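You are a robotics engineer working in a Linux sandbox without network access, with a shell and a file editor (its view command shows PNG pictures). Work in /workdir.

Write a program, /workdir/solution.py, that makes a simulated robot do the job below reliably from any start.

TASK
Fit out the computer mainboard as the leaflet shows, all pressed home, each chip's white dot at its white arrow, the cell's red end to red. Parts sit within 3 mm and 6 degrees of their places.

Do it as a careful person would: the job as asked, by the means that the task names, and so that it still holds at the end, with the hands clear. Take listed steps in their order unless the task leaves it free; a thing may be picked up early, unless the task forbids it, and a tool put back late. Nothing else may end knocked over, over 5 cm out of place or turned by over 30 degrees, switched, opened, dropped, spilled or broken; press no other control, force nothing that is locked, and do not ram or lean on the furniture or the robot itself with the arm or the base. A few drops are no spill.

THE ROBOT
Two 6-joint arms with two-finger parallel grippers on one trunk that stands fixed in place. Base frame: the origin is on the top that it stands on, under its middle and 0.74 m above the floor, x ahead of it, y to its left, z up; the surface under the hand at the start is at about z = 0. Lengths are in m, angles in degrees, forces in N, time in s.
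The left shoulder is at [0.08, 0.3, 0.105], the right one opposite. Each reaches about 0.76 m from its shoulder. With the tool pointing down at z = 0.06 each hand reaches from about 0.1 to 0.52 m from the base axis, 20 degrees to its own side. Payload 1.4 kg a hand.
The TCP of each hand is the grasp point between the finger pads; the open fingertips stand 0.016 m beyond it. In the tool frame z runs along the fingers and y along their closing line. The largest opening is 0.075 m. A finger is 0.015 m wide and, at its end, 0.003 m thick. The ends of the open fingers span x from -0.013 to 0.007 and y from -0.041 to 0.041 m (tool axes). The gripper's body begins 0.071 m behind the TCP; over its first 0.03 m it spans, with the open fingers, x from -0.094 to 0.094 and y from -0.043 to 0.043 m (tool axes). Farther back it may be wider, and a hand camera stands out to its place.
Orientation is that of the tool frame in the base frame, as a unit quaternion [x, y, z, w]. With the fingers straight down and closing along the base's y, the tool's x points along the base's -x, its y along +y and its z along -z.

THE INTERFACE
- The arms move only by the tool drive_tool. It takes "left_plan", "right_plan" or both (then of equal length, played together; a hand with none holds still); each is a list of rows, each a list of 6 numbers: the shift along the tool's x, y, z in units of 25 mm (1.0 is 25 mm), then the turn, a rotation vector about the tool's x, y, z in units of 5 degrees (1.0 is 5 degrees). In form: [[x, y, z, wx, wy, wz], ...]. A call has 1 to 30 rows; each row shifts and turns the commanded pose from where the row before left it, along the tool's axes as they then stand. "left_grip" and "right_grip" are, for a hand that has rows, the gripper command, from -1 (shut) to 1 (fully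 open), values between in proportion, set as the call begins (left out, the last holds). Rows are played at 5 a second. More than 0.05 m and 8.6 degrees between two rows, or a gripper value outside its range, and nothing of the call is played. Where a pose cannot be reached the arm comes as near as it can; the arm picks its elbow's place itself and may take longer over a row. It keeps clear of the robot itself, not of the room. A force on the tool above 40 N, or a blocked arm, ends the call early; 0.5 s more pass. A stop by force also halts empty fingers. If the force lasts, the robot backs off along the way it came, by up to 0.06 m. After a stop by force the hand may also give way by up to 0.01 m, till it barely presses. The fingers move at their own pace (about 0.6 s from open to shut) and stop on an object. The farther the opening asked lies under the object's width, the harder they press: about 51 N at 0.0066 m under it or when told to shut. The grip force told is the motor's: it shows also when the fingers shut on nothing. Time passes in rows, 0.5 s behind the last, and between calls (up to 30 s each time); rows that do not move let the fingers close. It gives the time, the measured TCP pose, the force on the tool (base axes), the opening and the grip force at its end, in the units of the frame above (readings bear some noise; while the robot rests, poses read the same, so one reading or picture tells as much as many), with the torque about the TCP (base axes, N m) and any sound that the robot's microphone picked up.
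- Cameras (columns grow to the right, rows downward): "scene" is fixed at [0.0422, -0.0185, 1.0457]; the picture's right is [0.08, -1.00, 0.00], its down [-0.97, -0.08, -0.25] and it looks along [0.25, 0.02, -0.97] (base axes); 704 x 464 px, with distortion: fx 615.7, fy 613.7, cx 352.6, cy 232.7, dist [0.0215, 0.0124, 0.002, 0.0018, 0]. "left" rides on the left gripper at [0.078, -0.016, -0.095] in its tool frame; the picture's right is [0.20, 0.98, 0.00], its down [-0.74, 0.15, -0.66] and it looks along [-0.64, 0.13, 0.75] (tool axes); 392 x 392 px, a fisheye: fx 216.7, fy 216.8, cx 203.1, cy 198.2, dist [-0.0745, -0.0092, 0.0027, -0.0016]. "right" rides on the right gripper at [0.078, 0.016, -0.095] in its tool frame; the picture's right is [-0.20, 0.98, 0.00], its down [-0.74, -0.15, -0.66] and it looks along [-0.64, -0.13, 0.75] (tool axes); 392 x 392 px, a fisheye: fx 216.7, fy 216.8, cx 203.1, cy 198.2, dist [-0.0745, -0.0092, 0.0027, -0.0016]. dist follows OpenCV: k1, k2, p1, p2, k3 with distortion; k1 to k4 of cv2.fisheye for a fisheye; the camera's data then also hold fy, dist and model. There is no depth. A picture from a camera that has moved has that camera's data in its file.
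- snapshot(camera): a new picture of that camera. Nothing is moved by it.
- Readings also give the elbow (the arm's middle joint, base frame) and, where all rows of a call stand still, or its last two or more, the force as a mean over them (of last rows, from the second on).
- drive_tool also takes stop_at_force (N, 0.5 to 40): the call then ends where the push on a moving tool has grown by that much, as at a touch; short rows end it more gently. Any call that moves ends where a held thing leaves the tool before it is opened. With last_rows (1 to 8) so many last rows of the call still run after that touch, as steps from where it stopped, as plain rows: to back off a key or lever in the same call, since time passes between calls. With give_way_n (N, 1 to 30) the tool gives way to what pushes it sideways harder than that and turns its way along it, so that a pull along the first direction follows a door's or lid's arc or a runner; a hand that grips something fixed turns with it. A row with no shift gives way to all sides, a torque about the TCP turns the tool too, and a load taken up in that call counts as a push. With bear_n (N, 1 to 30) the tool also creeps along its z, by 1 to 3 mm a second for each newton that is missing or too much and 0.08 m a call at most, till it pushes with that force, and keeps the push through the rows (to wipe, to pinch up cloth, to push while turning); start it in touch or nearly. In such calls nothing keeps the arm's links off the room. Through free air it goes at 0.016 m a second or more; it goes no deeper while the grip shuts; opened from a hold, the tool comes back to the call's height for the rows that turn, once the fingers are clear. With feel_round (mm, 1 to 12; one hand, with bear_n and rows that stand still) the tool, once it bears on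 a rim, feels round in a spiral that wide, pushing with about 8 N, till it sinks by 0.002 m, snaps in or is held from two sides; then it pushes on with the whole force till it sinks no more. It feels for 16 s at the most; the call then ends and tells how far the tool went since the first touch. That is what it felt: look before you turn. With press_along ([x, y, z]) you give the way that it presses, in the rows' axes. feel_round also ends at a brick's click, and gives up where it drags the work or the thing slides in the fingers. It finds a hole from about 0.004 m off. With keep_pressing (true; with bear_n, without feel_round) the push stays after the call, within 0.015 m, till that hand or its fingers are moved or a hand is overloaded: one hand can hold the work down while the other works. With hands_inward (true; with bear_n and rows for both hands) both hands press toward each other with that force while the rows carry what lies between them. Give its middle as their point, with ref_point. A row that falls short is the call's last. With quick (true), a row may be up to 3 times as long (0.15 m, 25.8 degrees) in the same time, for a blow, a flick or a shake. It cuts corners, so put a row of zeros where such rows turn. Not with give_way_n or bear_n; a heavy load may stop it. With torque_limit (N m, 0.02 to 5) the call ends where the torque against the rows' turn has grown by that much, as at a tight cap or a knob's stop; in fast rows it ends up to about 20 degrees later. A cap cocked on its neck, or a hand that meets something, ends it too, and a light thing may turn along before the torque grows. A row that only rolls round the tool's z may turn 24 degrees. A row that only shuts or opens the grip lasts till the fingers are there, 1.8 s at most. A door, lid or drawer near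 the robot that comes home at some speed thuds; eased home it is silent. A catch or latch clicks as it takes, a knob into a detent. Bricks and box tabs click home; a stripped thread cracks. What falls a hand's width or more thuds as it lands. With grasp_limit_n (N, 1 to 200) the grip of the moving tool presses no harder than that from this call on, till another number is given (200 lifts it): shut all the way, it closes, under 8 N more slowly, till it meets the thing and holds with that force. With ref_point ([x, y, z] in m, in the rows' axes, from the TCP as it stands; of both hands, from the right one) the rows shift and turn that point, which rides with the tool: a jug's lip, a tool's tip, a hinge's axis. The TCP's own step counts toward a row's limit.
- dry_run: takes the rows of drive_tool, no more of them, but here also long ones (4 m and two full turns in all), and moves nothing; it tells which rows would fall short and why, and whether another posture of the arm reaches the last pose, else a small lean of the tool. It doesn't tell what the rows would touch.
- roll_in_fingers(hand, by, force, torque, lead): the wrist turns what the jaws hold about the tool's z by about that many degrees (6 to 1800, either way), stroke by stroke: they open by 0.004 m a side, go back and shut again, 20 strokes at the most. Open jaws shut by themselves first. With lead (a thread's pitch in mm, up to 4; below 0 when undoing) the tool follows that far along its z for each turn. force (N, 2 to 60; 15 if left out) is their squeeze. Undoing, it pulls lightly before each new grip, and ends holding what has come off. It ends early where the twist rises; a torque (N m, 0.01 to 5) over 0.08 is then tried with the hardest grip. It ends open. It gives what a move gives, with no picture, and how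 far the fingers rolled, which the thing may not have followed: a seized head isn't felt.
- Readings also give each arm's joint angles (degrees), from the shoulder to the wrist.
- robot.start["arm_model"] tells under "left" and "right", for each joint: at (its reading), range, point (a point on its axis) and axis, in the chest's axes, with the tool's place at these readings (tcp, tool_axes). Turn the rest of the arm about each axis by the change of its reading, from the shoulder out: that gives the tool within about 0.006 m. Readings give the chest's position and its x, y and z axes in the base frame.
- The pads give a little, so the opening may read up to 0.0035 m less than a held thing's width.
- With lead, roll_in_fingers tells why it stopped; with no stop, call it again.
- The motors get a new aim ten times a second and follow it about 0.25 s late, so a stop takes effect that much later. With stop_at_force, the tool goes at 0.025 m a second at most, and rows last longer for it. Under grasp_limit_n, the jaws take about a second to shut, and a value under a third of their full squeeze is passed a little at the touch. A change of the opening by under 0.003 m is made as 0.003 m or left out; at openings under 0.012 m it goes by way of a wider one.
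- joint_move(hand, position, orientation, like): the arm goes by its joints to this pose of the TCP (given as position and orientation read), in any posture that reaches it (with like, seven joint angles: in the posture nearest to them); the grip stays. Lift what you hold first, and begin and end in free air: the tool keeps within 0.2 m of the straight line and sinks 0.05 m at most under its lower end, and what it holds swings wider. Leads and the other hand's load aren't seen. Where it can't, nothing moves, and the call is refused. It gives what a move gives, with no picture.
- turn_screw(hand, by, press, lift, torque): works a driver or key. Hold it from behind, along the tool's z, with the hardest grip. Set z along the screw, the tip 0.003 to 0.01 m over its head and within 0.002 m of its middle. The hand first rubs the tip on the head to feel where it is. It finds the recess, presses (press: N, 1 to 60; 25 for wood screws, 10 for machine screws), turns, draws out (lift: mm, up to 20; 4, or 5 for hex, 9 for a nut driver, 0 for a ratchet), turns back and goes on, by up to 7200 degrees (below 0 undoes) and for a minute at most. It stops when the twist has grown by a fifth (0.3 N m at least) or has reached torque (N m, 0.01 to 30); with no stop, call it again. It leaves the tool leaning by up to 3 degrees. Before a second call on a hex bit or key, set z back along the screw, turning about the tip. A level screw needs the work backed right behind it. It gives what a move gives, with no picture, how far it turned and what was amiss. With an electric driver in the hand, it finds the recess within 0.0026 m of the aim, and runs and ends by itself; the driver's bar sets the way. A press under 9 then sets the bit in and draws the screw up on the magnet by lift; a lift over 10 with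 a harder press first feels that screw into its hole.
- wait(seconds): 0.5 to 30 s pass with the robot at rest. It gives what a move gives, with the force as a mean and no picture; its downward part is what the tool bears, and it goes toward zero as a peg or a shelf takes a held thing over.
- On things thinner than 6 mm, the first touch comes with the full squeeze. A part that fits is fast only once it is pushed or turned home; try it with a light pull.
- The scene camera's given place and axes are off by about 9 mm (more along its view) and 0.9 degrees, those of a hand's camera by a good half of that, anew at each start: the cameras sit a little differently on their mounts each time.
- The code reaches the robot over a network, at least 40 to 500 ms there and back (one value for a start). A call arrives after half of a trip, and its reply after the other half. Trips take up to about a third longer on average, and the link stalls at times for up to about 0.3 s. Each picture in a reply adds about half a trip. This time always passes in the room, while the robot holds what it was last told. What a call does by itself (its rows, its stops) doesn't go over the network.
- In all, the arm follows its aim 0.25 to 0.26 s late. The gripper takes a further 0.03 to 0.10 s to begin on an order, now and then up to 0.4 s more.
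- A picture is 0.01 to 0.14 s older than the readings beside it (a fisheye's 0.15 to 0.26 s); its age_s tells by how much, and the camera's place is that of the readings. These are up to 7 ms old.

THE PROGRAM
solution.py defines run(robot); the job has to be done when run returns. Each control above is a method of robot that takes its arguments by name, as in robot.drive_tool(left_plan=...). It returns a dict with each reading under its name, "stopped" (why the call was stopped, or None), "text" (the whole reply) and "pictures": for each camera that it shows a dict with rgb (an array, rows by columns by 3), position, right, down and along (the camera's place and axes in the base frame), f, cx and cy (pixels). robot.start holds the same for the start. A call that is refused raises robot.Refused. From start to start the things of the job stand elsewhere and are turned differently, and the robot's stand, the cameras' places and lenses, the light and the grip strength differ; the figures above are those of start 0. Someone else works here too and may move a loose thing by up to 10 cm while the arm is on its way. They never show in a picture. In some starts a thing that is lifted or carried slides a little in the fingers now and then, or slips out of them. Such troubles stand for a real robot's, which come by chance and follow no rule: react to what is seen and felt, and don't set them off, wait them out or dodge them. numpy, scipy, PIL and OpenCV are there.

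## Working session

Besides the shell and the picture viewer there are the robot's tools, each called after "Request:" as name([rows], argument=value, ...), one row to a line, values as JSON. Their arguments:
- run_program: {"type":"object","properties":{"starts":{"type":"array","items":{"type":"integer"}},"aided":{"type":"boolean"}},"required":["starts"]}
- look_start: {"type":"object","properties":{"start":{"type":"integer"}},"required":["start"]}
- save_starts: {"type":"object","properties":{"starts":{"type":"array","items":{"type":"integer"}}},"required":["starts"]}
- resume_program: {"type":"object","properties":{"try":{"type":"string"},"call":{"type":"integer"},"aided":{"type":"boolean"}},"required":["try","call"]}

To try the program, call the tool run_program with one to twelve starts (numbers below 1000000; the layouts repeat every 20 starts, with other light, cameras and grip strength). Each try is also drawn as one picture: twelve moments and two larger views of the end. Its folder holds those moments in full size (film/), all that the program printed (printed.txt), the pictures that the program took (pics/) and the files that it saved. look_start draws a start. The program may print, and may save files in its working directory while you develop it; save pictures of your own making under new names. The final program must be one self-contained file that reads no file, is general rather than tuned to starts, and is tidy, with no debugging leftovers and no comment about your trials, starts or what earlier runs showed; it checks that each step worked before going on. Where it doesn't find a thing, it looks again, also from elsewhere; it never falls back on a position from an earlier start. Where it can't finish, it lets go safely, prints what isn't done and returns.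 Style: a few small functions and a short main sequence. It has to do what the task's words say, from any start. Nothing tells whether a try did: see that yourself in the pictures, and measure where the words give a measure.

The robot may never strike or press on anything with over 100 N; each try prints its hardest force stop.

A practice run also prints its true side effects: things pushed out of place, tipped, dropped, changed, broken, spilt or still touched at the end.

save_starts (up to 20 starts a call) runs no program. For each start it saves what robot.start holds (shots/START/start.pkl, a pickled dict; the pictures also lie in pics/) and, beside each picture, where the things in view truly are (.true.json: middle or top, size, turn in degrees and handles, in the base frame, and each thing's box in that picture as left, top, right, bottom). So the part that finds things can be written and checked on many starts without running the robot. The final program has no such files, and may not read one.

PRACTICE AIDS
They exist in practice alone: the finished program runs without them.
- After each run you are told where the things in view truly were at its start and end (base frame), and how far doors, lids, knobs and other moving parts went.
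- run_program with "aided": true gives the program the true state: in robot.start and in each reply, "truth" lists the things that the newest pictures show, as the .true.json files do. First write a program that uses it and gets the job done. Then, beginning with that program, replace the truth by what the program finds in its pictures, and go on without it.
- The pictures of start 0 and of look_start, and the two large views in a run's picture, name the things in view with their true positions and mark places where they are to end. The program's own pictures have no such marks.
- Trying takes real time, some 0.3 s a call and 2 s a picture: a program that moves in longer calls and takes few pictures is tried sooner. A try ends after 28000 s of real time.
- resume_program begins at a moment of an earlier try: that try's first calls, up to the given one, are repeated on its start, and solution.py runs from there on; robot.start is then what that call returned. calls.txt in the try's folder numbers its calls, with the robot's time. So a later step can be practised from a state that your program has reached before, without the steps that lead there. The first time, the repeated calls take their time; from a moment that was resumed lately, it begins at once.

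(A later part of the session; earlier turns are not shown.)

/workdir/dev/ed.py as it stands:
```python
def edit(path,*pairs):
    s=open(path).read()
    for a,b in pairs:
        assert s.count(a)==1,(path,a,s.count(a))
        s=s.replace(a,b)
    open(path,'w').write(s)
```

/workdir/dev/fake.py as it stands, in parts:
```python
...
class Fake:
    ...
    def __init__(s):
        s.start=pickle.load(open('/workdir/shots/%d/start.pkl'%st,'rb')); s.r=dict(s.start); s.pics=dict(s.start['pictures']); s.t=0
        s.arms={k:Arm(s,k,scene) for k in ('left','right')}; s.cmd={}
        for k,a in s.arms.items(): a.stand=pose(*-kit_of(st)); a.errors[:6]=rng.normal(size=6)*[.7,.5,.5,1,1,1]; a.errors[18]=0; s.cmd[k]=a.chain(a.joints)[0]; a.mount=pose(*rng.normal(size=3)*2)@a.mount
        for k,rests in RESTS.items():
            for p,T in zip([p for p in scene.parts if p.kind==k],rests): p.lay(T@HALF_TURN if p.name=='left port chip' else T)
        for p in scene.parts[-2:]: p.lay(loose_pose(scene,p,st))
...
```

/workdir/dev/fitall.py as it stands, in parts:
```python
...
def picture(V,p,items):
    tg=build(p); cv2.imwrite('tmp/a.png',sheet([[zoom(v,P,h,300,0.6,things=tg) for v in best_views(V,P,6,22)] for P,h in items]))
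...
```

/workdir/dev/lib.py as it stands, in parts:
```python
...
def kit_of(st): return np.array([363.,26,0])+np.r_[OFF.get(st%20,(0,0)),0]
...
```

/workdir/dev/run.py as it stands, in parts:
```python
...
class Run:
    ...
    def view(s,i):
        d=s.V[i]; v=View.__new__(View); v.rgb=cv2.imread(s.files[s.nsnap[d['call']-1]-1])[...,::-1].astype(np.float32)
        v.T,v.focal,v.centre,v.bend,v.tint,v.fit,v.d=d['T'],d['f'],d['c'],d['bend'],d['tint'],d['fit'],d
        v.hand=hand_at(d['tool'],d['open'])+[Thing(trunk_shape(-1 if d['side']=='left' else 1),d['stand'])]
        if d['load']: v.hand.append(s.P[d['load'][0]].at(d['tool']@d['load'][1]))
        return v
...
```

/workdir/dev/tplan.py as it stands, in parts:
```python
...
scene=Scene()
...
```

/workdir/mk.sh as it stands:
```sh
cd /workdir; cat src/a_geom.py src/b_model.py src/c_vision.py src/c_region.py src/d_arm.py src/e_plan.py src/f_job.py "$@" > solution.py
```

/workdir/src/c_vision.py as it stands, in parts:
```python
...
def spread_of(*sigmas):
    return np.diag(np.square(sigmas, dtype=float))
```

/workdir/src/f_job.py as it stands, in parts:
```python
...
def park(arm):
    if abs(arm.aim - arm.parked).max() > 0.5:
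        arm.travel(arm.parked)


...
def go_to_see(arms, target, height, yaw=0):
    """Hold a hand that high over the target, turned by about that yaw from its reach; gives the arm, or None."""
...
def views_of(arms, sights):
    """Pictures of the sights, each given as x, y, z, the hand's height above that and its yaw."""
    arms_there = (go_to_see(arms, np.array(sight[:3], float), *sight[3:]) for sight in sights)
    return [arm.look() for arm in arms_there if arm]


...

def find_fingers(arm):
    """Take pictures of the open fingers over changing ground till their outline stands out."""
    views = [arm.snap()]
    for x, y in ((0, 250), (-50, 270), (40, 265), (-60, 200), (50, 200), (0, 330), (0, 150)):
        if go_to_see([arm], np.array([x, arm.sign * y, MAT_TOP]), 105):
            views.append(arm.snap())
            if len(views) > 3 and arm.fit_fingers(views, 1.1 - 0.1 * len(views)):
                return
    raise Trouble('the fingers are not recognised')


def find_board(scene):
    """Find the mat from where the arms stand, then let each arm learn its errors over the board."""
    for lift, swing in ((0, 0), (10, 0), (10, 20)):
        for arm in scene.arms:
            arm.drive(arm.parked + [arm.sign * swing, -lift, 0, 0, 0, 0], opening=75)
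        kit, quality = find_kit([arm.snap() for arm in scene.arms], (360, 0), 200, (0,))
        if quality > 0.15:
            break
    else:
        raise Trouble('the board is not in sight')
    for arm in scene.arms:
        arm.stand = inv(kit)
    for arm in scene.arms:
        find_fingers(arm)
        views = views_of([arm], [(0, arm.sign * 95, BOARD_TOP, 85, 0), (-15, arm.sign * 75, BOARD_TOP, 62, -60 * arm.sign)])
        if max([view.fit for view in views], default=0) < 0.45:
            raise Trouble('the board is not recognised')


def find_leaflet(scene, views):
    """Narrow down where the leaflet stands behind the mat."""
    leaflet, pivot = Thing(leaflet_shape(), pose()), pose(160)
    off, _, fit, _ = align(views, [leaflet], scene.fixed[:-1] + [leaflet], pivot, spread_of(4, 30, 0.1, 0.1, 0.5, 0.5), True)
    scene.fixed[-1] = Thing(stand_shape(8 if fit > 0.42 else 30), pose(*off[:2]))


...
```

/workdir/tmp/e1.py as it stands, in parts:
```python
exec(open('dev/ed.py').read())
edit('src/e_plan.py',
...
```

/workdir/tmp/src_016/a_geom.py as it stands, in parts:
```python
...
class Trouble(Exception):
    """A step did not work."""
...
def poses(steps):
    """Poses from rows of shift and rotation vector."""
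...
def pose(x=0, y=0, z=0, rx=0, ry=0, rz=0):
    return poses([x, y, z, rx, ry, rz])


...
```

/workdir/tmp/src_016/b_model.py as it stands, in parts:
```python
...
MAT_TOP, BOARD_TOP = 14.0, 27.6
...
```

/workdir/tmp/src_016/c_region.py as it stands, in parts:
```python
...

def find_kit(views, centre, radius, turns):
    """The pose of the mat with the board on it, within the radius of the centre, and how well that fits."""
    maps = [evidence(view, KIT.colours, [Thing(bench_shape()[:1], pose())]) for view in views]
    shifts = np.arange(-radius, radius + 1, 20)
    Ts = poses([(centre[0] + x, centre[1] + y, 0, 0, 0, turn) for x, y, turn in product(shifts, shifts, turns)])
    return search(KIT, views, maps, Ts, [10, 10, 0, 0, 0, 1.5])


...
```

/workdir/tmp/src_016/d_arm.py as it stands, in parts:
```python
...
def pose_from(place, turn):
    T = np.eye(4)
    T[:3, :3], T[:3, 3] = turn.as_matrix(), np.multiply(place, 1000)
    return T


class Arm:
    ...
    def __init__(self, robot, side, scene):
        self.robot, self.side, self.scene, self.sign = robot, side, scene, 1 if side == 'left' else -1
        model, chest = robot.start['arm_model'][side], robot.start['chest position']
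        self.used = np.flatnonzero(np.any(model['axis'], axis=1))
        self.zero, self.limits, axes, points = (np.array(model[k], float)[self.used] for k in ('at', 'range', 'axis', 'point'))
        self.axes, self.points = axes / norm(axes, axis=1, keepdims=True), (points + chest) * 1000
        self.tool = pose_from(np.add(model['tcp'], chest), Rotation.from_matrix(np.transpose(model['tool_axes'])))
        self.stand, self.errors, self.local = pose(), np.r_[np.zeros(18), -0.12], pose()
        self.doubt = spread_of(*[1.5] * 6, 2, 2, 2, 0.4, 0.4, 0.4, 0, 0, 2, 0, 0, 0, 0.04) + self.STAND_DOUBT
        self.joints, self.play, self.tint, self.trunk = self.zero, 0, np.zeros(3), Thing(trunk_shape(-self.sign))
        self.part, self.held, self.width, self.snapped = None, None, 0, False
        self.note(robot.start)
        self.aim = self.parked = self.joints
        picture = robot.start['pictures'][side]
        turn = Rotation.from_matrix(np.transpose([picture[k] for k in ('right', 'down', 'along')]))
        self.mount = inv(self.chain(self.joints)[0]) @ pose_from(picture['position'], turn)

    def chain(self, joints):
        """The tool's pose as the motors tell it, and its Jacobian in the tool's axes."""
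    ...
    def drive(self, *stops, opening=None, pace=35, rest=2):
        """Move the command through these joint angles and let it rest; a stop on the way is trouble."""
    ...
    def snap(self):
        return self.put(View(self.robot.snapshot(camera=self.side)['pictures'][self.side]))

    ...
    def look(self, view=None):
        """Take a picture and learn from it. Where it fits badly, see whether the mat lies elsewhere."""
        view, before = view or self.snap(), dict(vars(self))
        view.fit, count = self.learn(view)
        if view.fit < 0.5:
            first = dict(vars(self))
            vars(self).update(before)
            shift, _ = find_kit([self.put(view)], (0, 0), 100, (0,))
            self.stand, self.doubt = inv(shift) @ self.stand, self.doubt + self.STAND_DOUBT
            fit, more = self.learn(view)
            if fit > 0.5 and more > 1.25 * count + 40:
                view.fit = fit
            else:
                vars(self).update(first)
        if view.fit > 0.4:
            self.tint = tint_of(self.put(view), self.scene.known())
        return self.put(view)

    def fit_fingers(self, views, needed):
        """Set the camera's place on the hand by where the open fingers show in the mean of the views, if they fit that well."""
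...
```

```bash
cd /workdir && cp -r src tmp/src_017 && python - <<'E'
exec(open('dev/ed.py').read())
edit('src/d_arm.py',('''        self.stand, self.errors, self.local = pose(), np.r_[np.zeros(18), -0.12], pose()
        self.doubt = spread_of(*[1.5] * 6, 2, 2, 2, 0.4, 0.4, 0.4, 0, 0, 2, 0, 0, 0, 0.04) + self.STAND_DOUBT
''',''),('''        self.mount = inv(self.chain(self.joints)[0]) @ pose_from(picture['position'], turn)
''','''        self.told_mount = inv(self.chain(self.joints)[0]) @ pose_from(picture['position'], turn)
        self.forget()

    def forget(self):
        """Drop all that was learnt from pictures."""
        self.stand, self.errors, self.local, self.mount = pose(), np.r_[np.zeros(18), -0.12], pose(), self.told_mount
        self.doubt = spread_of(*[1.5] * 6, 2, 2, 2, 0.4, 0.4, 0.4, 0, 0, 2, 0, 0, 0, 0.04) + self.STAND_DOUBT
'''))
s=open('src/f_job.py').read()
a,b=s.index('def find_fingers'),s.index('def find_leaflet')
s=s[:a]+'''def find_fingers(arm):
    """Take pictures of the open fingers over changing ground till their outline stands out; tells whether it did."""
    views = [arm.snap()]
    for x, y in ((0, 250), (-50, 270), (40, 265), (-60, 200), (50, 200), (0, 330), (0, 150)):
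        if go_to_see([arm], np.array([x, arm.sign * y, MAT_TOP]), 105):
            views.append(arm.snap())
            if len(views) > 3 and arm.fit_fingers(views, 1.1 - 0.1 * len(views)):
                return True
    return False


def sees_board(arm):
    """Let an arm learn its errors over the board; tells whether the board is where it was thought to be."""
    views = views_of([arm], [(0, arm.sign * 95, BOARD_TOP, 85, 0), (-15, arm.sign * 75, BOARD_TOP, 62, -60 * arm.sign)])
    return any(view.fit > 0.45 for view in views)


def find_board(scene):
    """Find the mat from where the arms stand. If it isn't square to the robot, look again from higher up."""
    for lift, swing, turn in ((0, 0, 0), (10, 0, 40), (10, 20, 40)):
        for arm in scene.arms:
            park(arm)
        for arm in scene.arms:
            arm.forget()
            arm.drive(arm.parked + [arm.sign * swing, -lift, 0, 0, 0, 0], opening=75)
        kit, quality = find_kit([arm.snap() for arm in scene.arms], (360, 0), 200, turn)
        for arm in scene.arms:
            arm.stand = inv(kit)
        if quality > 0.15 and all(find_fingers(arm) and sees_board(arm) for arm in scene.arms):
            return
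    raise Trouble('the board is not recognised')


'''+s[b:]
open('src/f_job.py','w').write(s)
edit('src/c_region.py',('''def find_kit(views, centre, radius, turns):
    """The pose of the mat with the board on it, within the radius of the centre, and how well that fits."""''','''def find_kit(views, centre, radius, turn=0):
    """The pose of the mat with the board on it, within the radius of the centre and about that turn, and how well it fits."""'''),
('''    shifts = np.arange(-radius, radius + 1, 20)
    Ts = poses([(centre[0] + x, centre[1] + y, 0, 0, 0, turn) for x, y, turn in product(shifts, shifts, turns)])''','''    shifts, yaws = range(-radius, radius + 1, 20), range(-turn, turn + 1, 8)
    Ts = poses([(centre[0] + x, centre[1] + y, 0, 0, 0, yaw) for x, y, yaw in product(shifts, shifts, yaws)])'''))
edit('src/d_arm.py',('(0, 0), 100, (0,))','(0, 0), 100)'))
edit('dev/fake.py',("a.stand=pose(*-kit_of(st));","a.stand=pose(rz=-14 if 'turn' in TROUBLE else 0)@pose(*-kit_of(st));"))
E
sh mk.sh dev/wrap.py; export OMP_NUM_THREADS=1; (python dev/fake.py 0 turn > tmp/o1 2>&1 &); python dev/fake.py 13 2>&1 | grep -v "FAKE coll" | tail; sleep 30; grep -v "FAKE coll" tmp/o1 | tail; grep -m12 "kit (\|look \|fingers" tmp/fake0/trace.txt | cut -c1-150
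```

```text
All parts are fitted.
calls 462 looks 99 time 501 cpu 81 dry 62
FAKE not home: []
[4 2s]   kit (317.8 26.8 0.0 yaw 3 tilt 0) 0.49
[11 8s] fingers True [ 2.61  1.85 -2.14] 0.96/144
[13 11s]   look 0 l [-20.  96. 111.] corr [-30.    7.5  -1.3  -0.1   0.7 -11. ] fit 0.99  cpu 0.7
[15 14s]   look 1 l [-24.  68.  89.] corr [-6.6  4.6 -0.1 -0.1 -0.1 -0. ] fit 0.99  cpu 0.7
[23 24s] fingers True [-1.48 -1.05 -1.31] 1.00/152
[25 27s]   kit (34.2 -14.2 0.0 yaw 10 tilt 0) 0.63
[25 27s]   look 2 r [-40. -77. 112.] corr [-50.   11.2  -0.1   1.5  -2.  -10.7] fit 0.97 RESTAND(-31.2 20.0 -0.0 yaw -10 tilt 0) cpu 1.8
[27 30s]   look 3 r [-14. -63.  89.] corr [ 0.3  0.4 -0.3  0.1 -0.1  0. ] fit 0.99  cpu 0.6
[29 34s]   look 4 r [-141. -123.  109.] corr [-1.3  0.8 -0.   0.1 -0.1 -0.3] fit 0.91  cpu 0.7
[31 36s]   look 5 r [-119. -252.  109.] corr [-1.4 -1.2 -0.2 -0.1  0.1  0. ] fit 0.93  cpu 0.4
[33 38s]   look 6 r [ -59. -365.  109.] corr [-0.2 -0.3  0.3 -0.1 -0.1 -0. ] fit 0.90  cpu 0.3
[35 42s]   look 7 r [  18. -252.  109.] corr [-0.1  0.3 -0.2 -0.1  0.   0.2] fit 0.96  cpu 0.4
```

```bash
cd /workdir && sleep 45; grep -v "FAKE coll" tmp/o1 | tail; grep -c "FAKE coll" tmp/o1; sed -i "s/rz=-14 if 'turn' in TROUBLE else 0/rz=-14 if 'turn' in TROUBLE else 30 if 'turn2' in TROUBLE else 0/" dev/fake.py; OMP_NUM_THREADS=1 timeout 70 python dev/fake.py 3 turn2 > tmp/o2 2>&1; head -5 tmp/o2; grep -m22 "kit (\|look \|fingers" tmp/fake3/trace.txt | cut -c1-150
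```

```text
fuse no plan 352
fuse no plan 358
fuse: it is not to be seen where a hand can take it [407]
fuse no plan 498
fuse: it is not to be seen where a hand can take it [545]
Not fitted: fuse
calls 546 looks 144 time 647 cpu 127 dry 62
FAKE not home: ['fuse']
48
[4 2s]   kit (244.4 -4.8 -0.0 yaw 6 tilt 0) 0.26
[12 9s] fingers True [-4.05 -0.49 -2.34] 0.99/150
[14 12s]   kit (120.5 37.0 -0.0 yaw -7 tilt 0) 0.12
[14 12s]   look 0 l [  8.  86. 113.] corr [ 0. -0. -0. -0. -0.  0.] fit 0.03  cpu 1.8
[16 15s]   kit (132.5 94.0 0.0 yaw -5 tilt 0) 0.18
[16 15s]   look 1 l [-21.  65.  90.] corr [0. 0. 0. 0. 0. 0.] fit 0.03  cpu 1.7
[21 23s]   kit (358.4 37.6 0.0 yaw -27 tilt 0) 0.47
[29 33s] fingers False [-0.  0.  0.] 0.69/95
[31 36s] fingers True [-4.06 -0.49 -2.32] 1.00/152
[33 39s]   look 2 l [ -5. 100. 120.] corr [-12.8  -3.7   6.9  -0.2  -1.6   1.1] fit 0.97  cpu 0.7
[35 44s]   look 3 l [-10.  63.  89.] corr [-0.2 -0.8 -0.2 -0.1 -0.1 -0. ] fit 0.99  cpu 0.7
[43 55s] fingers True [-0.87  0.97 -1.03] 0.89/131
[45 58s]   look 4 r [-16. -70. 112.] corr [-21.6  14.   -0.6   0.5   0.6   6.3] fit 1.00  cpu 0.7
[47 61s]   look 5 r [-25. -66.  90.] corr [-1.3  0.6 -0.1  0.  -0.  -0. ] fit 1.00  cpu 0.7
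[49 64s]   look 6 r [-152. -119.  109.] corr [-0.2 -0.8  0.2 -0.  -0.  -0. ] fit 0.95  cpu 0.6
[51 67s]   look 7 r [-132. -238.  108.] corr [ 0.3 -0.2 -1.5  0.  -0.  -0.2] fit 0.91  cpu 0.4
[54 69s]   look 8 r [ -67. -350.  109.] corr [-2.3 -0.9 -0.2 -0.1 -0.1 -0.1] fit 0.88  cpu 0.4
[56 72s]   look 9 r [  17. -250.  109.] corr [0.5 0.1 0.  0.1 0.  0.1] fit 0.98  cpu 0.4
[58 74s]   look 10 r [  71. -365.  109.] corr [-0.1  0.3 -0.1  0.   0.1 -0. ] fit 0.95  cpu 0.4
[60 77s]   look 11 r [ 135. -274.  109.] corr [-0.4  0.5  0.2 -0.  -0.   0.1] fit 0.99  cpu 0.3
[63 81s]   look 12 l [ 35. 265. 101.] corr [-1.1  0.1 -0.   0.2  0.1  0.1] fit 1.00  cpu 0.5
[65 83s]   look 13 l [-28. 298. 104.] corr [-0.8  1.6 -0.1  0.1  0.1  0.2] fit 0.95  cpu 0.3
```

Request:
run_program(starts=[83,85,87,88,89,91,92,95,99,102,113,110], aided=true)

```text
start 83: the program ran to its end; ended at 998 s after 646 calls; force stops 0; side effects: none; picture: runs/018_start83/film.png
truly, at the start (base frame, m): processor chip middle [0.393, 0.258, 0.024], turned -90.0 degrees; video chip middle [0.323, 0.346, 0.024], turned -90.0 degrees; clock crystal middle [0.253, 0.346, 0.024], turned -90.0 degrees; red-spot program chip middle [0.323, 0.258, 0.024], turned -90.0 degrees; blue-spot program chip middle [0.393, 0.346, 0.024], turned -90.0 degrees; sound chip middle [0.463, 0.258, 0.024], turned -90.0 degrees; port chip middle [0.463, 0.346, 0.024], turned -90.0 degrees; port chip middle [0.253, 0.258, 0.024], turned 90.0 degrees; clock cell middle [0.477, -0.209, 0.027], turned -90.0 degrees; ceramic fuse middle [0.482, -0.294, 0.026], turned -90.0 degrees; modulator can middle [0.451, -0.401, 0.012], turned -131.0 degrees; memory module middle [0.243, -0.229, 0.024], turned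 -90.0 degrees; memory module middle [0.282, -0.229, 0.024], turned -90.0 degrees; memory module middle [0.321, -0.229, 0.024], turned -90.0 degrees; memory module middle [0.36, -0.229, 0.024], turned -90.0 degrees; heat sink middle [0.263, -0.325, 0.021], turned -105.0 degrees
truly, at the end (base frame, m): processor chip middle [0.411, 0.134, 0.033], turned -90.0 degrees; video chip middle [0.411, 0.056, 0.033], turned -90.0 degrees; clock crystal middle [0.411, -0.004, 0.033], turned -90.0 degrees; red-spot program chip middle [0.363, 0.142, 0.033], turned -90.0 degrees; blue-spot program chip middle [0.363, 0.082, 0.033], turned -90.0 degrees; sound chip middle [0.363, 0.022, 0.033], turned -90.0 degrees; port chip middle [0.315, 0.056, 0.033], turned -90.0 degrees; port chip middle [0.315, 0.134, 0.033], turned -90.0 degrees; clock cell middle [0.415, -0.042, 0.038], turned -90.0 degrees; ceramic fuse middle [0.313, 0.003, 0.038], turned -91.0 degrees; modulator can middle [0.421, -0.093, 0.041], turned -90.0 degrees; memory module middle [0.34, -0.069, 0.039], turned -90.0 degrees; memory module middle [0.362, -0.069, 0.039], turned -90.0 degrees; memory module middle [0.318, -0.069, 0.039], turned -90.0 degrees; memory module middle [0.296, -0.069, 0.039], turned -90.0 degrees; heat sink middle [0.411, 0.056, 0.043], turned 90.0 degrees
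All parts are fitted.
calls 646 looks 111 time 998 cpu 71 dry 58

start 85: the program ran to its end; ended at 947 s after 623 calls; force stops 0; side effects: none; picture: runs/018_start85/film.png
truly, at the start (base frame, m): processor chip middle [0.393, 0.158, 0.024], turned -90.0 degrees; video chip middle [0.323, 0.246, 0.024], turned -90.0 degrees; clock crystal middle [0.253, 0.246, 0.024], turned -90.0 degrees; red-spot program chip middle [0.323, 0.158, 0.024], turned -90.0 degrees; blue-spot program chip middle [0.393, 0.246, 0.024], turned -90.0 degrees; sound chip middle [0.463, 0.158, 0.024], turned -90.0 degrees; port chip middle [0.463, 0.246, 0.024], turned -90.0 degrees; port chip middle [0.253, 0.158, 0.024], turned 90.0 degrees; clock cell middle [0.477, -0.309, 0.027], turned -90.0 degrees; ceramic fuse middle [0.482, -0.394, 0.026], turned -90.0 degrees; modulator can middle [0.358, -0.438, 0.023], turned 118.0 degrees; memory module middle [0.243, -0.329, 0.024], turned -90.0 degrees; memory module middle [0.282, -0.329, 0.024], turned -90.0 degrees; memory module middle [0.321, -0.329, 0.024], turned -90.0 degrees; memory module middle [0.36, -0.329, 0.024], turned -90.0 degrees; heat sink middle [0.187, -0.409, 0.01], turned -74.0 degrees
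truly, at the end (base frame, m): processor chip middle [0.411, 0.034, 0.033], turned -90.0 degrees; video chip middle [0.411, -0.044, 0.033], turned -90.0 degrees; clock crystal middle [0.411, -0.104, 0.033], turned -90.0 degrees; red-spot program chip middle [0.363, 0.042, 0.033], turned -90.0 degrees; blue-spot program chip middle [0.363, -0.018, 0.033], turned -90.0 degrees; sound chip middle [0.363, -0.078, 0.033], turned -90.0 degrees; port chip middle [0.315, 0.034, 0.033], turned -90.0 degrees; port chip middle [0.315, -0.044, 0.033], turned -90.0 degrees; clock cell middle [0.415, -0.142, 0.038], turned -90.0 degrees; ceramic fuse middle [0.313, -0.097, 0.038], turned -90.0 degrees; modulator can middle [0.421, -0.193, 0.041], turned -90.0 degrees; memory module middle [0.296, -0.169, 0.039], turned -90.0 degrees; memory module middle [0.34, -0.169, 0.039], turned -90.0 degrees; memory module middle [0.318, -0.169, 0.039], turned -90.0 degrees; memory module middle [0.362, -0.169, 0.039], turned -90.0 degrees; monitor plug middle [0.351, 0.403, 0.006], turned -90.0 degrees
cell top press 500
heat sink: the right arm was stopped (stopped in row 22 (right hand): the arm was blocked; the commanded pose is now the measured one) [553]
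heat sink: the right arm was stopped (stopped in row 5 (right hand): the arm was blocked; the commanded pose is now the measured one) [554]
heat sink: the right arm was stopped (stopped in row 5 (right hand): the arm was blocked; the commanded pose is now the measured one) [555]
heat sink: the right arm was stopped (stopped in row 14 (right hand): the arm was blocked; the commanded pose is now the measured one) [569]
heat sink: the right arm was stopped (stopped in row 8 (right hand): the arm was blocked; the commanded pose is now the measured one) [574]
heat sink: the right arm was stopped (stopped in row 7 (right hand): the arm was blocked (forearm on something outside); the commanded pose is now the measured one) [581]
heat sink: the right arm was stopped (stopped in row 5 (right hand): the arm was blocked; the commanded pose is now the measured one) [586]
heat sink: the right arm was stopped (stopped in row 10 (right hand): the arm was blocked (forearm on something outside); the commanded pose is now the measured one) [593]
heat sink: the right arm was stopped (stopped in row 7 (right hand): the arm was blocked; the commanded pose is now the measured one) [600]
heat sink: the right arm was stopped (stopped in row 6 (right hand): the arm was blocked; the commanded pose is now the measured one) [602]
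heat sink: the right arm was stopped (stopped in row 6 (right hand): the arm was blocked (forearm on something outside); the commanded pose is now the measured one) [605]
heat sink: the right arm was stopped (stopped in row 6 (right hand): the arm was blocked; the commanded pose is now the measured one) [611]
heat sink: the right arm was stopped (stopped in row 7 (right hand): the arm was blocked; the commanded pose is now the measured one) [616]
heat sink: the right arm was stopped (stopped in row 6 (right hand): the arm was blocked; the commanded pose is now the measured one) [622]
Not fitted: heat sink
calls 623 looks 102 time 947 cpu 73 dry 86

start 87: the program ran to its end; ended at 1028 s after 656 calls; force stops 0; side effects: none; picture: runs/018_start87/film.png
truly, at the start (base frame, m): processor chip middle [0.393, 0.258, 0.024], turned -90.0 degrees; video chip middle [0.323, 0.346, 0.024], turned -90.0 degrees; clock crystal middle [0.253, 0.346, 0.024], turned -90.0 degrees; red-spot program chip middle [0.323, 0.258, 0.024], turned -90.0 degrees; blue-spot program chip middle [0.393, 0.346, 0.024], turned -90.0 degrees; sound chip middle [0.463, 0.258, 0.024], turned -90.0 degrees; port chip middle [0.463, 0.346, 0.024], turned -90.0 degrees; port chip middle [0.253, 0.258, 0.024], turned 90.0 degrees; clock cell middle [0.477, -0.209, 0.027], turned -90.0 degrees; ceramic fuse middle [0.482, -0.294, 0.026], turned -90.0 degrees; modulator can middle [0.263, -0.321, 0.023], turned 101.0 degrees; memory module middle [0.243, -0.229, 0.024], turned -90.0 degrees; memory module middle [0.282, -0.229, 0.024], turned -90.0 degrees; memory module middle [0.321, -0.229, 0.024], turned -90.0 degrees; memory module middle [0.36, -0.229, 0.024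], turned -90.0 degrees; heat sink middle [0.525, -0.296, 0.01], turned 84.0 degrees
truly, at the end (base frame, m): processor chip middle [0.411, 0.134, 0.033], turned -91.0 degrees; video chip middle [0.411, 0.056, 0.033], turned -90.0 degrees; clock crystal middle [0.411, -0.004, 0.033], turned -91.0 degrees; red-spot program chip middle [0.363, 0.142, 0.033], turned -90.0 degrees; blue-spot program chip middle [0.363, 0.082, 0.033], turned -91.0 degrees; sound chip middle [0.363, 0.022, 0.033], turned -90.0 degrees; port chip middle [0.315, 0.134, 0.033], turned -90.0 degrees; port chip middle [0.315, 0.056, 0.033], turned -90.0 degrees; clock cell middle [0.415, -0.042, 0.039], turned -90.0 degrees; ceramic fuse middle [0.313, 0.003, 0.038], turned -90.0 degrees; modulator can middle [0.421, -0.093, 0.041], turned -90.0 degrees; memory module middle [0.34, -0.069, 0.039], turned -90.0 degrees; memory module middle [0.362, -0.069, 0.039], turned -90.0 degrees; memory module middle [0.318, -0.069, 0.039], turned -90.0 degrees; memory module middle [0.296, -0.069, 0.039], turned -90.0 degrees; heat sink middle [0.411, 0.056, 0.043], turned -90.0 degrees
left port chip: it lies otherwise than it seemed [270]
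heat sink no plan 533
All parts are fitted.
calls 656 looks 124 time 1028 cpu 103 dry 79

start 88: the program ran to its end; ended at 1126 s after 767 calls; force stops 0; side effects: none; picture: runs/018_start88/film.png
truly, at the start (base frame, m): processor chip middle [0.393, 0.258, 0.024], turned -90.0 degrees; video chip middle [0.323, 0.346, 0.024], turned -90.0 degrees; clock crystal middle [0.253, 0.346, 0.024], turned -90.0 degrees; red-spot program chip middle [0.323, 0.258, 0.024], turned -90.0 degrees; blue-spot program chip middle [0.393, 0.346, 0.024], turned -90.0 degrees; sound chip middle [0.463, 0.258, 0.024], turned -90.0 degrees; port chip middle [0.463, 0.346, 0.024], turned -90.0 degrees; port chip middle [0.253, 0.258, 0.024], turned 90.0 degrees; clock cell middle [0.477, -0.209, 0.027], turned -90.0 degrees; ceramic fuse middle [0.482, -0.294, 0.026], turned -90.0 degrees; modulator can middle [0.404, -0.275, 0.027], turned -81.0 degrees; memory module middle [0.243, -0.229, 0.024], turned -90.0 degrees; memory module middle [0.282, -0.229, 0.024], turned -90.0 degrees; memory module middle [0.321, -0.229, 0.024], turned -90.0 degrees; memory module middle [0.36, -0.229, 0.024], turned -90.0 degrees; heat sink middle [0.282, -0.36, 0.01], turned 10.0 degrees
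truly, at the end (base frame, m): processor chip middle [0.411, 0.134, 0.033], turned -90.0 degrees; clock crystal middle [0.411, -0.004, 0.033], turned -91.0 degrees; red-spot program chip middle [0.363, 0.142, 0.033], turned -90.0 degrees; blue-spot program chip middle [0.363, 0.082, 0.033], turned -90.0 degrees; sound chip middle [0.363, 0.022, 0.033], turned -90.0 degrees; port chip middle [0.315, 0.134, 0.033], turned -90.0 degrees; port chip middle [0.315, 0.056, 0.033], turned -91.0 degrees; clock cell middle [0.415, -0.042, 0.038], turned -90.0 degrees; ceramic fuse middle [0.313, 0.003, 0.038], turned -90.0 degrees; modulator can middle [0.421, -0.093, 0.041], turned -90.0 degrees; memory module middle [0.362, -0.069, 0.039], turned -90.0 degrees; memory module middle [0.34, -0.069, 0.039], turned -90.0 degrees; memory module middle [0.318, -0.069, 0.039], turned -90.0 degrees; memory module middle [0.296, -0.069, 0.039], turned -90.0 degrees; heat sink middle [0.411, 0.056, 0.043], turned 90.0 degrees; monitor plug middle [0.351, 0.545, 0.006], turned -90.0 degrees
sound chip top press 250
All parts are fitted.
calls 767 looks 127 time 1126 cpu 82 dry 53

start 89: the program ran to its end; ended at 932 s after 609 calls; force stops 0; side effects: none; picture: runs/018_start89/film.png
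truly, at the start (base frame, m): processor chip middle [0.393, 0.258, 0.024], turned -90.0 degrees; video chip middle [0.323, 0.346, 0.024], turned -90.0 degrees; clock crystal middle [0.253, 0.346, 0.024], turned -90.0 degrees; red-spot program chip middle [0.323, 0.258, 0.024], turned -90.0 degrees; blue-spot program chip middle [0.393, 0.346, 0.024], turned -90.0 degrees; sound chip middle [0.463, 0.258, 0.024], turned -90.0 degrees; port chip middle [0.463, 0.346, 0.024], turned -90.0 degrees; port chip middle [0.253, 0.258, 0.024], turned 90.0 degrees; clock cell middle [0.477, -0.209, 0.027], turned -90.0 degrees; ceramic fuse middle [0.482, -0.294, 0.026], turned -90.0 degrees; modulator can middle [0.402, -0.254, 0.023], turned -6.0 degrees; memory module middle [0.243, -0.229, 0.024], turned -90.0 degrees; memory module middle [0.282, -0.229, 0.024], turned -90.0 degrees; memory module middle [0.321, -0.229, 0.024], turned -90.0 degrees; memory module middle [0.36, -0.229, 0.024], turned -90.0 degrees; heat sink middle [0.219, -0.06, 0.02], turned 24.0 degrees
truly, at the end (base frame, m): processor chip middle [0.411, 0.134, 0.033], turned -90.0 degrees; clock crystal middle [0.411, -0.004, 0.033], turned -90.0 degrees; red-spot program chip middle [0.363, 0.142, 0.033], turned -90.0 degrees; blue-spot program chip middle [0.363, 0.082, 0.033], turned -91.0 degrees; sound chip middle [0.363, 0.022, 0.033], turned -90.0 degrees; port chip middle [0.315, 0.056, 0.033], turned -90.0 degrees; port chip middle [0.315, 0.134, 0.033], turned -90.0 degrees; clock cell middle [0.415, -0.042, 0.039], turned -90.0 degrees; ceramic fuse middle [0.313, 0.003, 0.038], turned -90.0 degrees; modulator can middle [0.421, -0.093, 0.041], turned -90.0 degrees; memory module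 middle [0.296, -0.069, 0.039], turned -90.0 degrees; memory module middle [0.34, -0.069, 0.039], turned -90.0 degrees; memory module middle [0.318, -0.069, 0.039], turned -90.0 degrees; memory module middle [0.362, -0.069, 0.039], turned -90.0 degrees; heat sink middle [0.411, 0.056, 0.043], turned 90.0 degrees; computer mainboard middle [0.363, 0.026, 0.027], turned -90.0 degrees
All parts are fitted.
calls 609 looks 105 time 932 cpu 59 dry 45

start 91: the program ran to its end; ended at 1252 s after 704 calls; force stops 1, the hardest at 40 N; side effects: none; picture: runs/018_start91/film.png
truly, at the start (base frame, m): processor chip middle [0.393, 0.258, 0.024], turned -90.0 degrees; video chip middle [0.323, 0.346, 0.024], turned -90.0 degrees; clock crystal middle [0.253, 0.346, 0.024], turned -90.0 degrees; red-spot program chip middle [0.323, 0.258, 0.024], turned -90.0 degrees; blue-spot program chip middle [0.393, 0.346, 0.024], turned -90.0 degrees; sound chip middle [0.463, 0.258, 0.024], turned -90.0 degrees; port chip middle [0.463, 0.346, 0.024], turned -90.0 degrees; port chip middle [0.253, 0.258, 0.024], turned 90.0 degrees; clock cell middle [0.477, -0.209, 0.027], turned -90.0 degrees; ceramic fuse middle [0.482, -0.294, 0.026], turned -90.0 degrees; modulator can middle [0.528, -0.253, 0.017], turned 157.0 degrees; memory module middle [0.243, -0.229, 0.024], turned -90.0 degrees; memory module middle [0.282, -0.229, 0.024], turned -90.0 degrees; memory module middle [0.321, -0.229, 0.024], turned -90.0 degrees; memory module middle [0.36, -0.229, 0.024], turned -90.0 degrees; heat sink middle [0.33, -0.318, 0.023], turned 46.0 degrees
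truly, at the end (base frame, m): processor chip middle [0.411, 0.133, 0.033], turned -90.0 degrees; video chip middle [0.411, 0.055, 0.033], turned -90.0 degrees; clock crystal middle [0.411, -0.005, 0.033], turned -90.0 degrees; red-spot program chip middle [0.363, 0.142, 0.033], turned -90.0 degrees; blue-spot program chip middle [0.363, 0.082, 0.033], turned -90.0 degrees; sound chip middle [0.363, 0.022, 0.033], turned -90.0 degrees; port chip middle [0.315, 0.056, 0.033], turned -90.0 degrees; port chip middle [0.315, 0.134, 0.033], turned -90.0 degrees; clock cell middle [0.415, -0.043, 0.044], turned -90.0 degrees; ceramic fuse middle [0.313, 0.003, 0.038], turned -91.0 degrees; modulator can middle [0.421, -0.094, 0.041], turned -90.0 degrees; memory module middle [0.318, -0.07, 0.039], turned -90.0 degrees; memory module middle [0.362, -0.069, 0.039], turned -90.0 degrees; memory module middle [0.34, -0.069, 0.039], turned -90.0 degrees; memory module middle [0.296, -0.069, 0.039], turned -90.0 degrees; heat sink middle [0.411, 0.055, 0.043], turned 89.0 degrees
modulator: it lies otherwise than it seemed [584]
All parts are fitted.
calls 704 looks 117 time 1252 cpu 84 dry 50

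start 92: the program ran to its end; ended at 890 s after 592 calls; force stops 0; side effects: none; picture: runs/018_start92/film.png
truly, at the start (base frame, m): processor chip middle [0.393, 0.308, 0.024], turned -90.0 degrees; video chip middle [0.323, 0.396, 0.024], turned -90.0 degrees; clock crystal middle [0.253, 0.396, 0.024], turned -90.0 degrees; red-spot program chip middle [0.323, 0.308, 0.024], turned -90.0 degrees; blue-spot program chip middle [0.393, 0.396, 0.024], turned -90.0 degrees; sound chip middle [0.463, 0.308, 0.024], turned -90.0 degrees; port chip middle [0.463, 0.396, 0.024], turned -90.0 degrees; port chip middle [0.253, 0.308, 0.024], turned 90.0 degrees; clock cell middle [0.477, -0.159, 0.027], turned -90.0 degrees; ceramic fuse middle [0.482, -0.244, 0.026], turned -90.0 degrees; modulator can middle [0.188, -0.053, 0.009], turned -166.0 degrees; memory module middle [0.243, -0.179, 0.024], turned -90.0 degrees; memory module middle [0.282, -0.179, 0.024], turned -90.0 degrees; memory module middle [0.321, -0.179, 0.024], turned -90.0 degrees; memory module middle [0.36, -0.179, 0.024], turned -90.0 degrees; heat sink middle [0.358, -0.303, 0.017], turned 47.0 degrees
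truly, at the end (base frame, m): processor chip middle [0.411, 0.184, 0.033], turned -90.0 degrees; video chip middle [0.411, 0.106, 0.033], turned -90.0 degrees; clock crystal middle [0.411, 0.046, 0.033], turned -90.0 degrees; red-spot program chip middle [0.363, 0.192, 0.033], turned -90.0 degrees; blue-spot program chip middle [0.363, 0.132, 0.033], turned -90.0 degrees; sound chip middle [0.363, 0.072, 0.033], turned -90.0 degrees; port chip middle [0.315, 0.184, 0.033], turned -90.0 degrees; port chip middle [0.315, 0.106, 0.033], turned -90.0 degrees; clock cell middle [0.415, 0.008, 0.038], turned -89.0 degrees; ceramic fuse middle [0.313, 0.053, 0.038], turned -90.0 degrees; modulator can middle [0.421, -0.043, 0.041], turned -90.0 degrees; memory module middle [0.296, -0.019, 0.039], turned -90.0 degrees; memory module middle [0.362, -0.019, 0.039], turned -90.0 degrees; memory module middle [0.318, -0.019, 0.039], turned -90.0 degrees; memory module middle [0.34, -0.019, 0.039], turned -90.0 degrees; heat sink middle [0.411, 0.106, 0.043], turned 91.0 degrees
heat sink: it no longer lies where it was seen [553]
All parts are fitted.
calls 592 looks 103 time 890 cpu 61 dry 67

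start 95: the program ran to its end; ended at 1093 s after 658 calls; force stops 0; side effects: none; picture: runs/018_start95/film.png
truly, at the start (base frame, m): processor chip middle [0.393, 0.258, 0.024], turned -90.0 degrees; video chip middle [0.323, 0.346, 0.024], turned -90.0 degrees; clock crystal middle [0.253, 0.346, 0.024], turned -90.0 degrees; red-spot program chip middle [0.323, 0.258, 0.024], turned -90.0 degrees; blue-spot program chip middle [0.393, 0.346, 0.024], turned -90.0 degrees; sound chip middle [0.463, 0.258, 0.024], turned -90.0 degrees; port chip middle [0.463, 0.346, 0.024], turned -90.0 degrees; port chip middle [0.253, 0.258, 0.024], turned 90.0 degrees; clock cell middle [0.477, -0.209, 0.027], turned -90.0 degrees; ceramic fuse middle [0.482, -0.294, 0.026], turned -90.0 degrees; modulator can middle [0.337, -0.373, 0.009], turned 116.0 degrees; memory module middle [0.243, -0.229, 0.024], turned -90.0 degrees; memory module middle [0.282, -0.229, 0.024], turned -90.0 degrees; memory module middle [0.321, -0.229, 0.024], turned -90.0 degrees; memory module middle [0.36, -0.229, 0.024], turned -90.0 degrees; heat sink middle [0.532, -0.248, 0.009], turned -102.0 degrees
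truly, at the end (base frame, m): processor chip middle [0.411, 0.134, 0.033], turned -90.0 degrees; video chip middle [0.411, 0.056, 0.033], turned -90.0 degrees; clock crystal middle [0.411, -0.004, 0.033], turned -91.0 degrees; red-spot program chip middle [0.363, 0.142, 0.033], turned -91.0 degrees; blue-spot program chip middle [0.363, 0.082, 0.033], turned -90.0 degrees; sound chip middle [0.363, 0.022, 0.033], turned -90.0 degrees; port chip middle [0.315, 0.134, 0.033], turned -90.0 degrees; port chip middle [0.315, 0.056, 0.033], turned -90.0 degrees; clock cell middle [0.415, -0.042, 0.038], turned -90.0 degrees; ceramic fuse middle [0.313, 0.003, 0.038], turned -90.0 degrees; modulator can middle [0.421, -0.093, 0.041], turned -89.0 degrees; memory module middle [0.362, -0.069, 0.039], turned -90.0 degrees; memory module middle [0.34, -0.069, 0.039], turned -90.0 degrees; memory module middle [0.318, -0.069, 0.039], turned -90.0 degrees; memory module middle [0.296, -0.069, 0.039], turned -90.0 degrees; heat sink middle [0.411, 0.056, 0.043], turned -90.0 degrees
clock crystal top press 146
sound chip top press 271
left port chip top press 346
All parts are fitted.
calls 658 looks 107 time 1093 cpu 61 dry 56

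start 99: the program ran to its end; ended at 975 s after 590 calls; force stops 0; side effects: none; picture: runs/018_start99/film.png
truly, at the start (base frame, m): processor chip middle [0.393, 0.258, 0.024], turned -90.0 degrees; video chip middle [0.323, 0.346, 0.024], turned -90.0 degrees; clock crystal middle [0.253, 0.346, 0.024], turned -90.0 degrees; red-spot program chip middle [0.323, 0.258, 0.024], turned -90.0 degrees; blue-spot program chip middle [0.393, 0.346, 0.024], turned -90.0 degrees; sound chip middle [0.463, 0.258, 0.024], turned -90.0 degrees; port chip middle [0.463, 0.346, 0.024], turned -90.0 degrees; port chip middle [0.253, 0.258, 0.024], turned 90.0 degrees; clock cell middle [0.477, -0.209, 0.027], turned -90.0 degrees; ceramic fuse middle [0.482, -0.294, 0.026], turned -90.0 degrees; modulator can middle [0.364, -0.347, 0.021], turned -129.0 degrees; memory module middle [0.243, -0.229, 0.024], turned -90.0 degrees; memory module middle [0.282, -0.229, 0.024], turned -90.0 degrees; memory module middle [0.321, -0.229, 0.024], turned -90.0 degrees; memory module middle [0.36, -0.229, 0.024], turned -90.0 degrees; heat sink middle [0.458, -0.364, 0.016], turned 57.0 degrees
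truly, at the end (base frame, m): processor chip middle [0.411, 0.134, 0.033], turned -90.0 degrees; video chip middle [0.411, 0.056, 0.033], turned -90.0 degrees; clock crystal middle [0.411, -0.004, 0.033], turned -90.0 degrees; red-spot program chip middle [0.363, 0.142, 0.033], turned -90.0 degrees; blue-spot program chip middle [0.363, 0.082, 0.033], turned -90.0 degrees; sound chip middle [0.363, 0.022, 0.033], turned -90.0 degrees; port chip middle [0.315, 0.134, 0.033], turned -90.0 degrees; port chip middle [0.315, 0.056, 0.033], turned -90.0 degrees; clock cell middle [0.415, -0.042, 0.038], turned -90.0 degrees; ceramic fuse middle [0.313, 0.003, 0.038], turned -90.0 degrees; modulator can middle [0.421, -0.093, 0.041], turned -90.0 degrees; memory module middle [0.318, -0.069, 0.039], turned -90.0 degrees; memory module middle [0.362, -0.069, 0.039], turned -90.0 degrees; memory module middle [0.34, -0.069, 0.039], turned -90.0 degrees; memory module middle [0.296, -0.069, 0.039], turned -90.0 degrees; heat sink middle [0.411, 0.056, 0.043], turned -90.0 degrees
All parts are fitted.
calls 590 looks 106 time 974 cpu 64 dry 53

start 102: the program ran to its end; ended at 955 s after 656 calls; force stops 0; side effects: none; picture: runs/018_start102/film.png
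truly, at the start (base frame, m): processor chip middle [0.393, 0.158, 0.024], turned -90.0 degrees; video chip middle [0.323, 0.246, 0.024], turned -90.0 degrees; clock crystal middle [0.253, 0.246, 0.024], turned -90.0 degrees; red-spot program chip middle [0.323, 0.158, 0.024], turned -90.0 degrees; blue-spot program chip middle [0.393, 0.246, 0.024], turned -90.0 degrees; sound chip middle [0.463, 0.158, 0.024], turned -90.0 degrees; port chip middle [0.463, 0.246, 0.024], turned -90.0 degrees; port chip middle [0.253, 0.158, 0.024], turned 90.0 degrees; clock cell middle [0.477, -0.309, 0.027], turned -90.0 degrees; ceramic fuse middle [0.482, -0.394, 0.026], turned -90.0 degrees; modulator can middle [0.291, -0.436, 0.023], turned -39.0 degrees; memory module middle [0.243, -0.329, 0.024], turned -90.0 degrees; memory module middle [0.282, -0.329, 0.024], turned -90.0 degrees; memory module middle [0.321, -0.329, 0.024], turned -90.0 degrees; memory module middle [0.36, -0.329, 0.024], turned -90.0 degrees; heat sink middle [0.395, -0.457, 0.016], turned -93.0 degrees
truly, at the end (base frame, m): processor chip middle [0.411, 0.034, 0.033], turned -90.0 degrees; video chip middle [0.411, -0.044, 0.033], turned -90.0 degrees; clock crystal middle [0.411, -0.104, 0.033], turned -89.0 degrees; red-spot program chip middle [0.363, 0.042, 0.033], turned -90.0 degrees; blue-spot program chip middle [0.363, -0.018, 0.033], turned -90.0 degrees; sound chip middle [0.363, -0.078, 0.033], turned -90.0 degrees; port chip middle [0.315, 0.034, 0.033], turned -90.0 degrees; port chip middle [0.315, -0.044, 0.033], turned -90.0 degrees; clock cell middle [0.415, -0.142, 0.039], turned -90.0 degrees; ceramic fuse middle [0.313, -0.097, 0.038], turned -90.0 degrees; modulator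 can middle [0.421, -0.193, 0.041], turned -90.0 degrees; memory module middle [0.362, -0.169, 0.039], turned -90.0 degrees; memory module middle [0.34, -0.169, 0.039], turned -90.0 degrees; memory module middle [0.318, -0.169, 0.039], turned -90.0 degrees; memory module middle [0.296, -0.169, 0.039], turned -90.0 degrees; heat sink middle [0.411, -0.044, 0.043], turned 90.0 degrees
right port chip top press 299
right port chip top press 312
right port chip: it does not snap in [324]
All parts are fitted.
calls 656 looks 109 time 955 cpu 64 dry 43

start 113: the program ran to its end; ended at 826 s after 630 calls; force stops 0; side effects: none; picture: runs/018_start113/film.png
truly, at the start (base frame, m): processor chip middle [0.343, 0.158, 0.024], turned -90.0 degrees; video chip middle [0.273, 0.246, 0.024], turned -90.0 degrees; clock crystal middle [0.203, 0.246, 0.024], turned -90.0 degrees; red-spot program chip middle [0.273, 0.158, 0.024], turned -90.0 degrees; blue-spot program chip middle [0.343, 0.246, 0.024], turned -90.0 degrees; sound chip middle [0.413, 0.158, 0.024], turned -90.0 degrees; port chip middle [0.413, 0.246, 0.024], turned -90.0 degrees; port chip middle [0.203, 0.158, 0.024], turned 90.0 degrees; clock cell middle [0.427, -0.309, 0.027], turned -90.0 degrees; ceramic fuse middle [0.432, -0.394, 0.026], turned -90.0 degrees; modulator can middle [0.299, -0.455, 0.017], turned -51.0 degrees; memory module middle [0.193, -0.329, 0.024], turned -90.0 degrees; memory module middle [0.232, -0.329, 0.024], turned -90.0 degrees; memory module middle [0.271, -0.329, 0.024], turned -90.0 degrees; memory module middle [0.31, -0.329, 0.024], turned -90.0 degrees; heat sink middle [0.355, -0.356, 0.023], turned 151.0 degrees
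truly, at the end (base frame, m): processor chip middle [0.361, 0.034, 0.033], turned -90.0 degrees; video chip middle [0.361, -0.044, 0.033], turned -91.0 degrees; clock crystal middle [0.361, -0.104, 0.033], turned -90.0 degrees; red-spot program chip middle [0.313, 0.042, 0.033], turned -90.0 degrees; blue-spot program chip middle [0.313, -0.018, 0.033], turned -90.0 degrees; sound chip middle [0.313, -0.078, 0.033], turned -90.0 degrees; port chip middle [0.265, 0.034, 0.033], turned -90.0 degrees; port chip middle [0.265, -0.044, 0.033], turned -90.0 degrees; clock cell middle [0.365, -0.142, 0.039], turned -90.0 degrees; ceramic fuse middle [0.263, -0.097, 0.038], turned -90.0 degrees; modulator can middle [0.371, -0.193, 0.041], turned -90.0 degrees; memory module middle [0.268, -0.169, 0.039], turned -90.0 degrees; memory module middle [0.312, -0.169, 0.039], turned -90.0 degrees; memory module middle [0.29, -0.169, 0.039], turned -90.0 degrees; memory module middle [0.246, -0.169, 0.039], turned -90.0 degrees; heat sink middle [0.361, -0.044, 0.043], turned -91.0 degrees
video chip top press 117
All parts are fitted.
calls 630 looks 105 time 826 cpu 60 dry 62

start 110: the program ran to its end; ended at 843 s after 582 calls; force stops 0; side effects: none; picture: runs/018_start110/film.png
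truly, at the start (base frame, m): processor chip middle [0.393, 0.308, 0.024], turned -90.0 degrees; video chip middle [0.323, 0.396, 0.024], turned -90.0 degrees; clock crystal middle [0.253, 0.396, 0.024], turned -90.0 degrees; red-spot program chip middle [0.323, 0.308, 0.024], turned -90.0 degrees; blue-spot program chip middle [0.393, 0.396, 0.024], turned -90.0 degrees; sound chip middle [0.463, 0.308, 0.024], turned -90.0 degrees; port chip middle [0.463, 0.396, 0.024], turned -90.0 degrees; port chip middle [0.253, 0.308, 0.024], turned 90.0 degrees; clock cell middle [0.477, -0.159, 0.027], turned -90.0 degrees; ceramic fuse middle [0.482, -0.244, 0.026], turned -90.0 degrees; modulator can middle [0.393, -0.272, 0.024], turned 90.0 degrees; memory module middle [0.243, -0.179, 0.024], turned -90.0 degrees; memory module middle [0.282, -0.179, 0.024], turned -90.0 degrees; memory module middle [0.321, -0.179, 0.024], turned -90.0 degrees; memory module middle [0.36, -0.179, 0.024], turned -90.0 degrees; heat sink middle [0.194, -0.148, 0.009], turned 99.0 degrees
truly, at the end (base frame, m): processor chip middle [0.411, 0.184, 0.033], turned -90.0 degrees; clock crystal middle [0.411, 0.046, 0.033], turned -90.0 degrees; red-spot program chip middle [0.363, 0.192, 0.033], turned -90.0 degrees; blue-spot program chip middle [0.363, 0.132, 0.033], turned -90.0 degrees; sound chip middle [0.363, 0.072, 0.033], turned -90.0 degrees; port chip middle [0.315, 0.184, 0.033], turned -90.0 degrees; port chip middle [0.315, 0.106, 0.033], turned -89.0 degrees; clock cell middle [0.415, 0.008, 0.039], turned -90.0 degrees; ceramic fuse middle [0.313, 0.053, 0.038], turned -90.0 degrees; modulator can middle [0.421, -0.043, 0.041], turned -90.0 degrees; memory module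 middle [0.296, -0.019, 0.039], turned -90.0 degrees; memory module middle [0.34, -0.019, 0.039], turned -90.0 degrees; memory module middle [0.318, -0.019, 0.039], turned -90.0 degrees; memory module middle [0.362, -0.019, 0.039], turned -90.0 degrees; heat sink middle [0.411, 0.106, 0.043], turned -90.0 degrees; computer mainboard middle [0.363, 0.076, 0.027], turned -90.0 degrees
All parts are fitted.
calls 582 looks 99 time 843 cpu 56 dry 49
```

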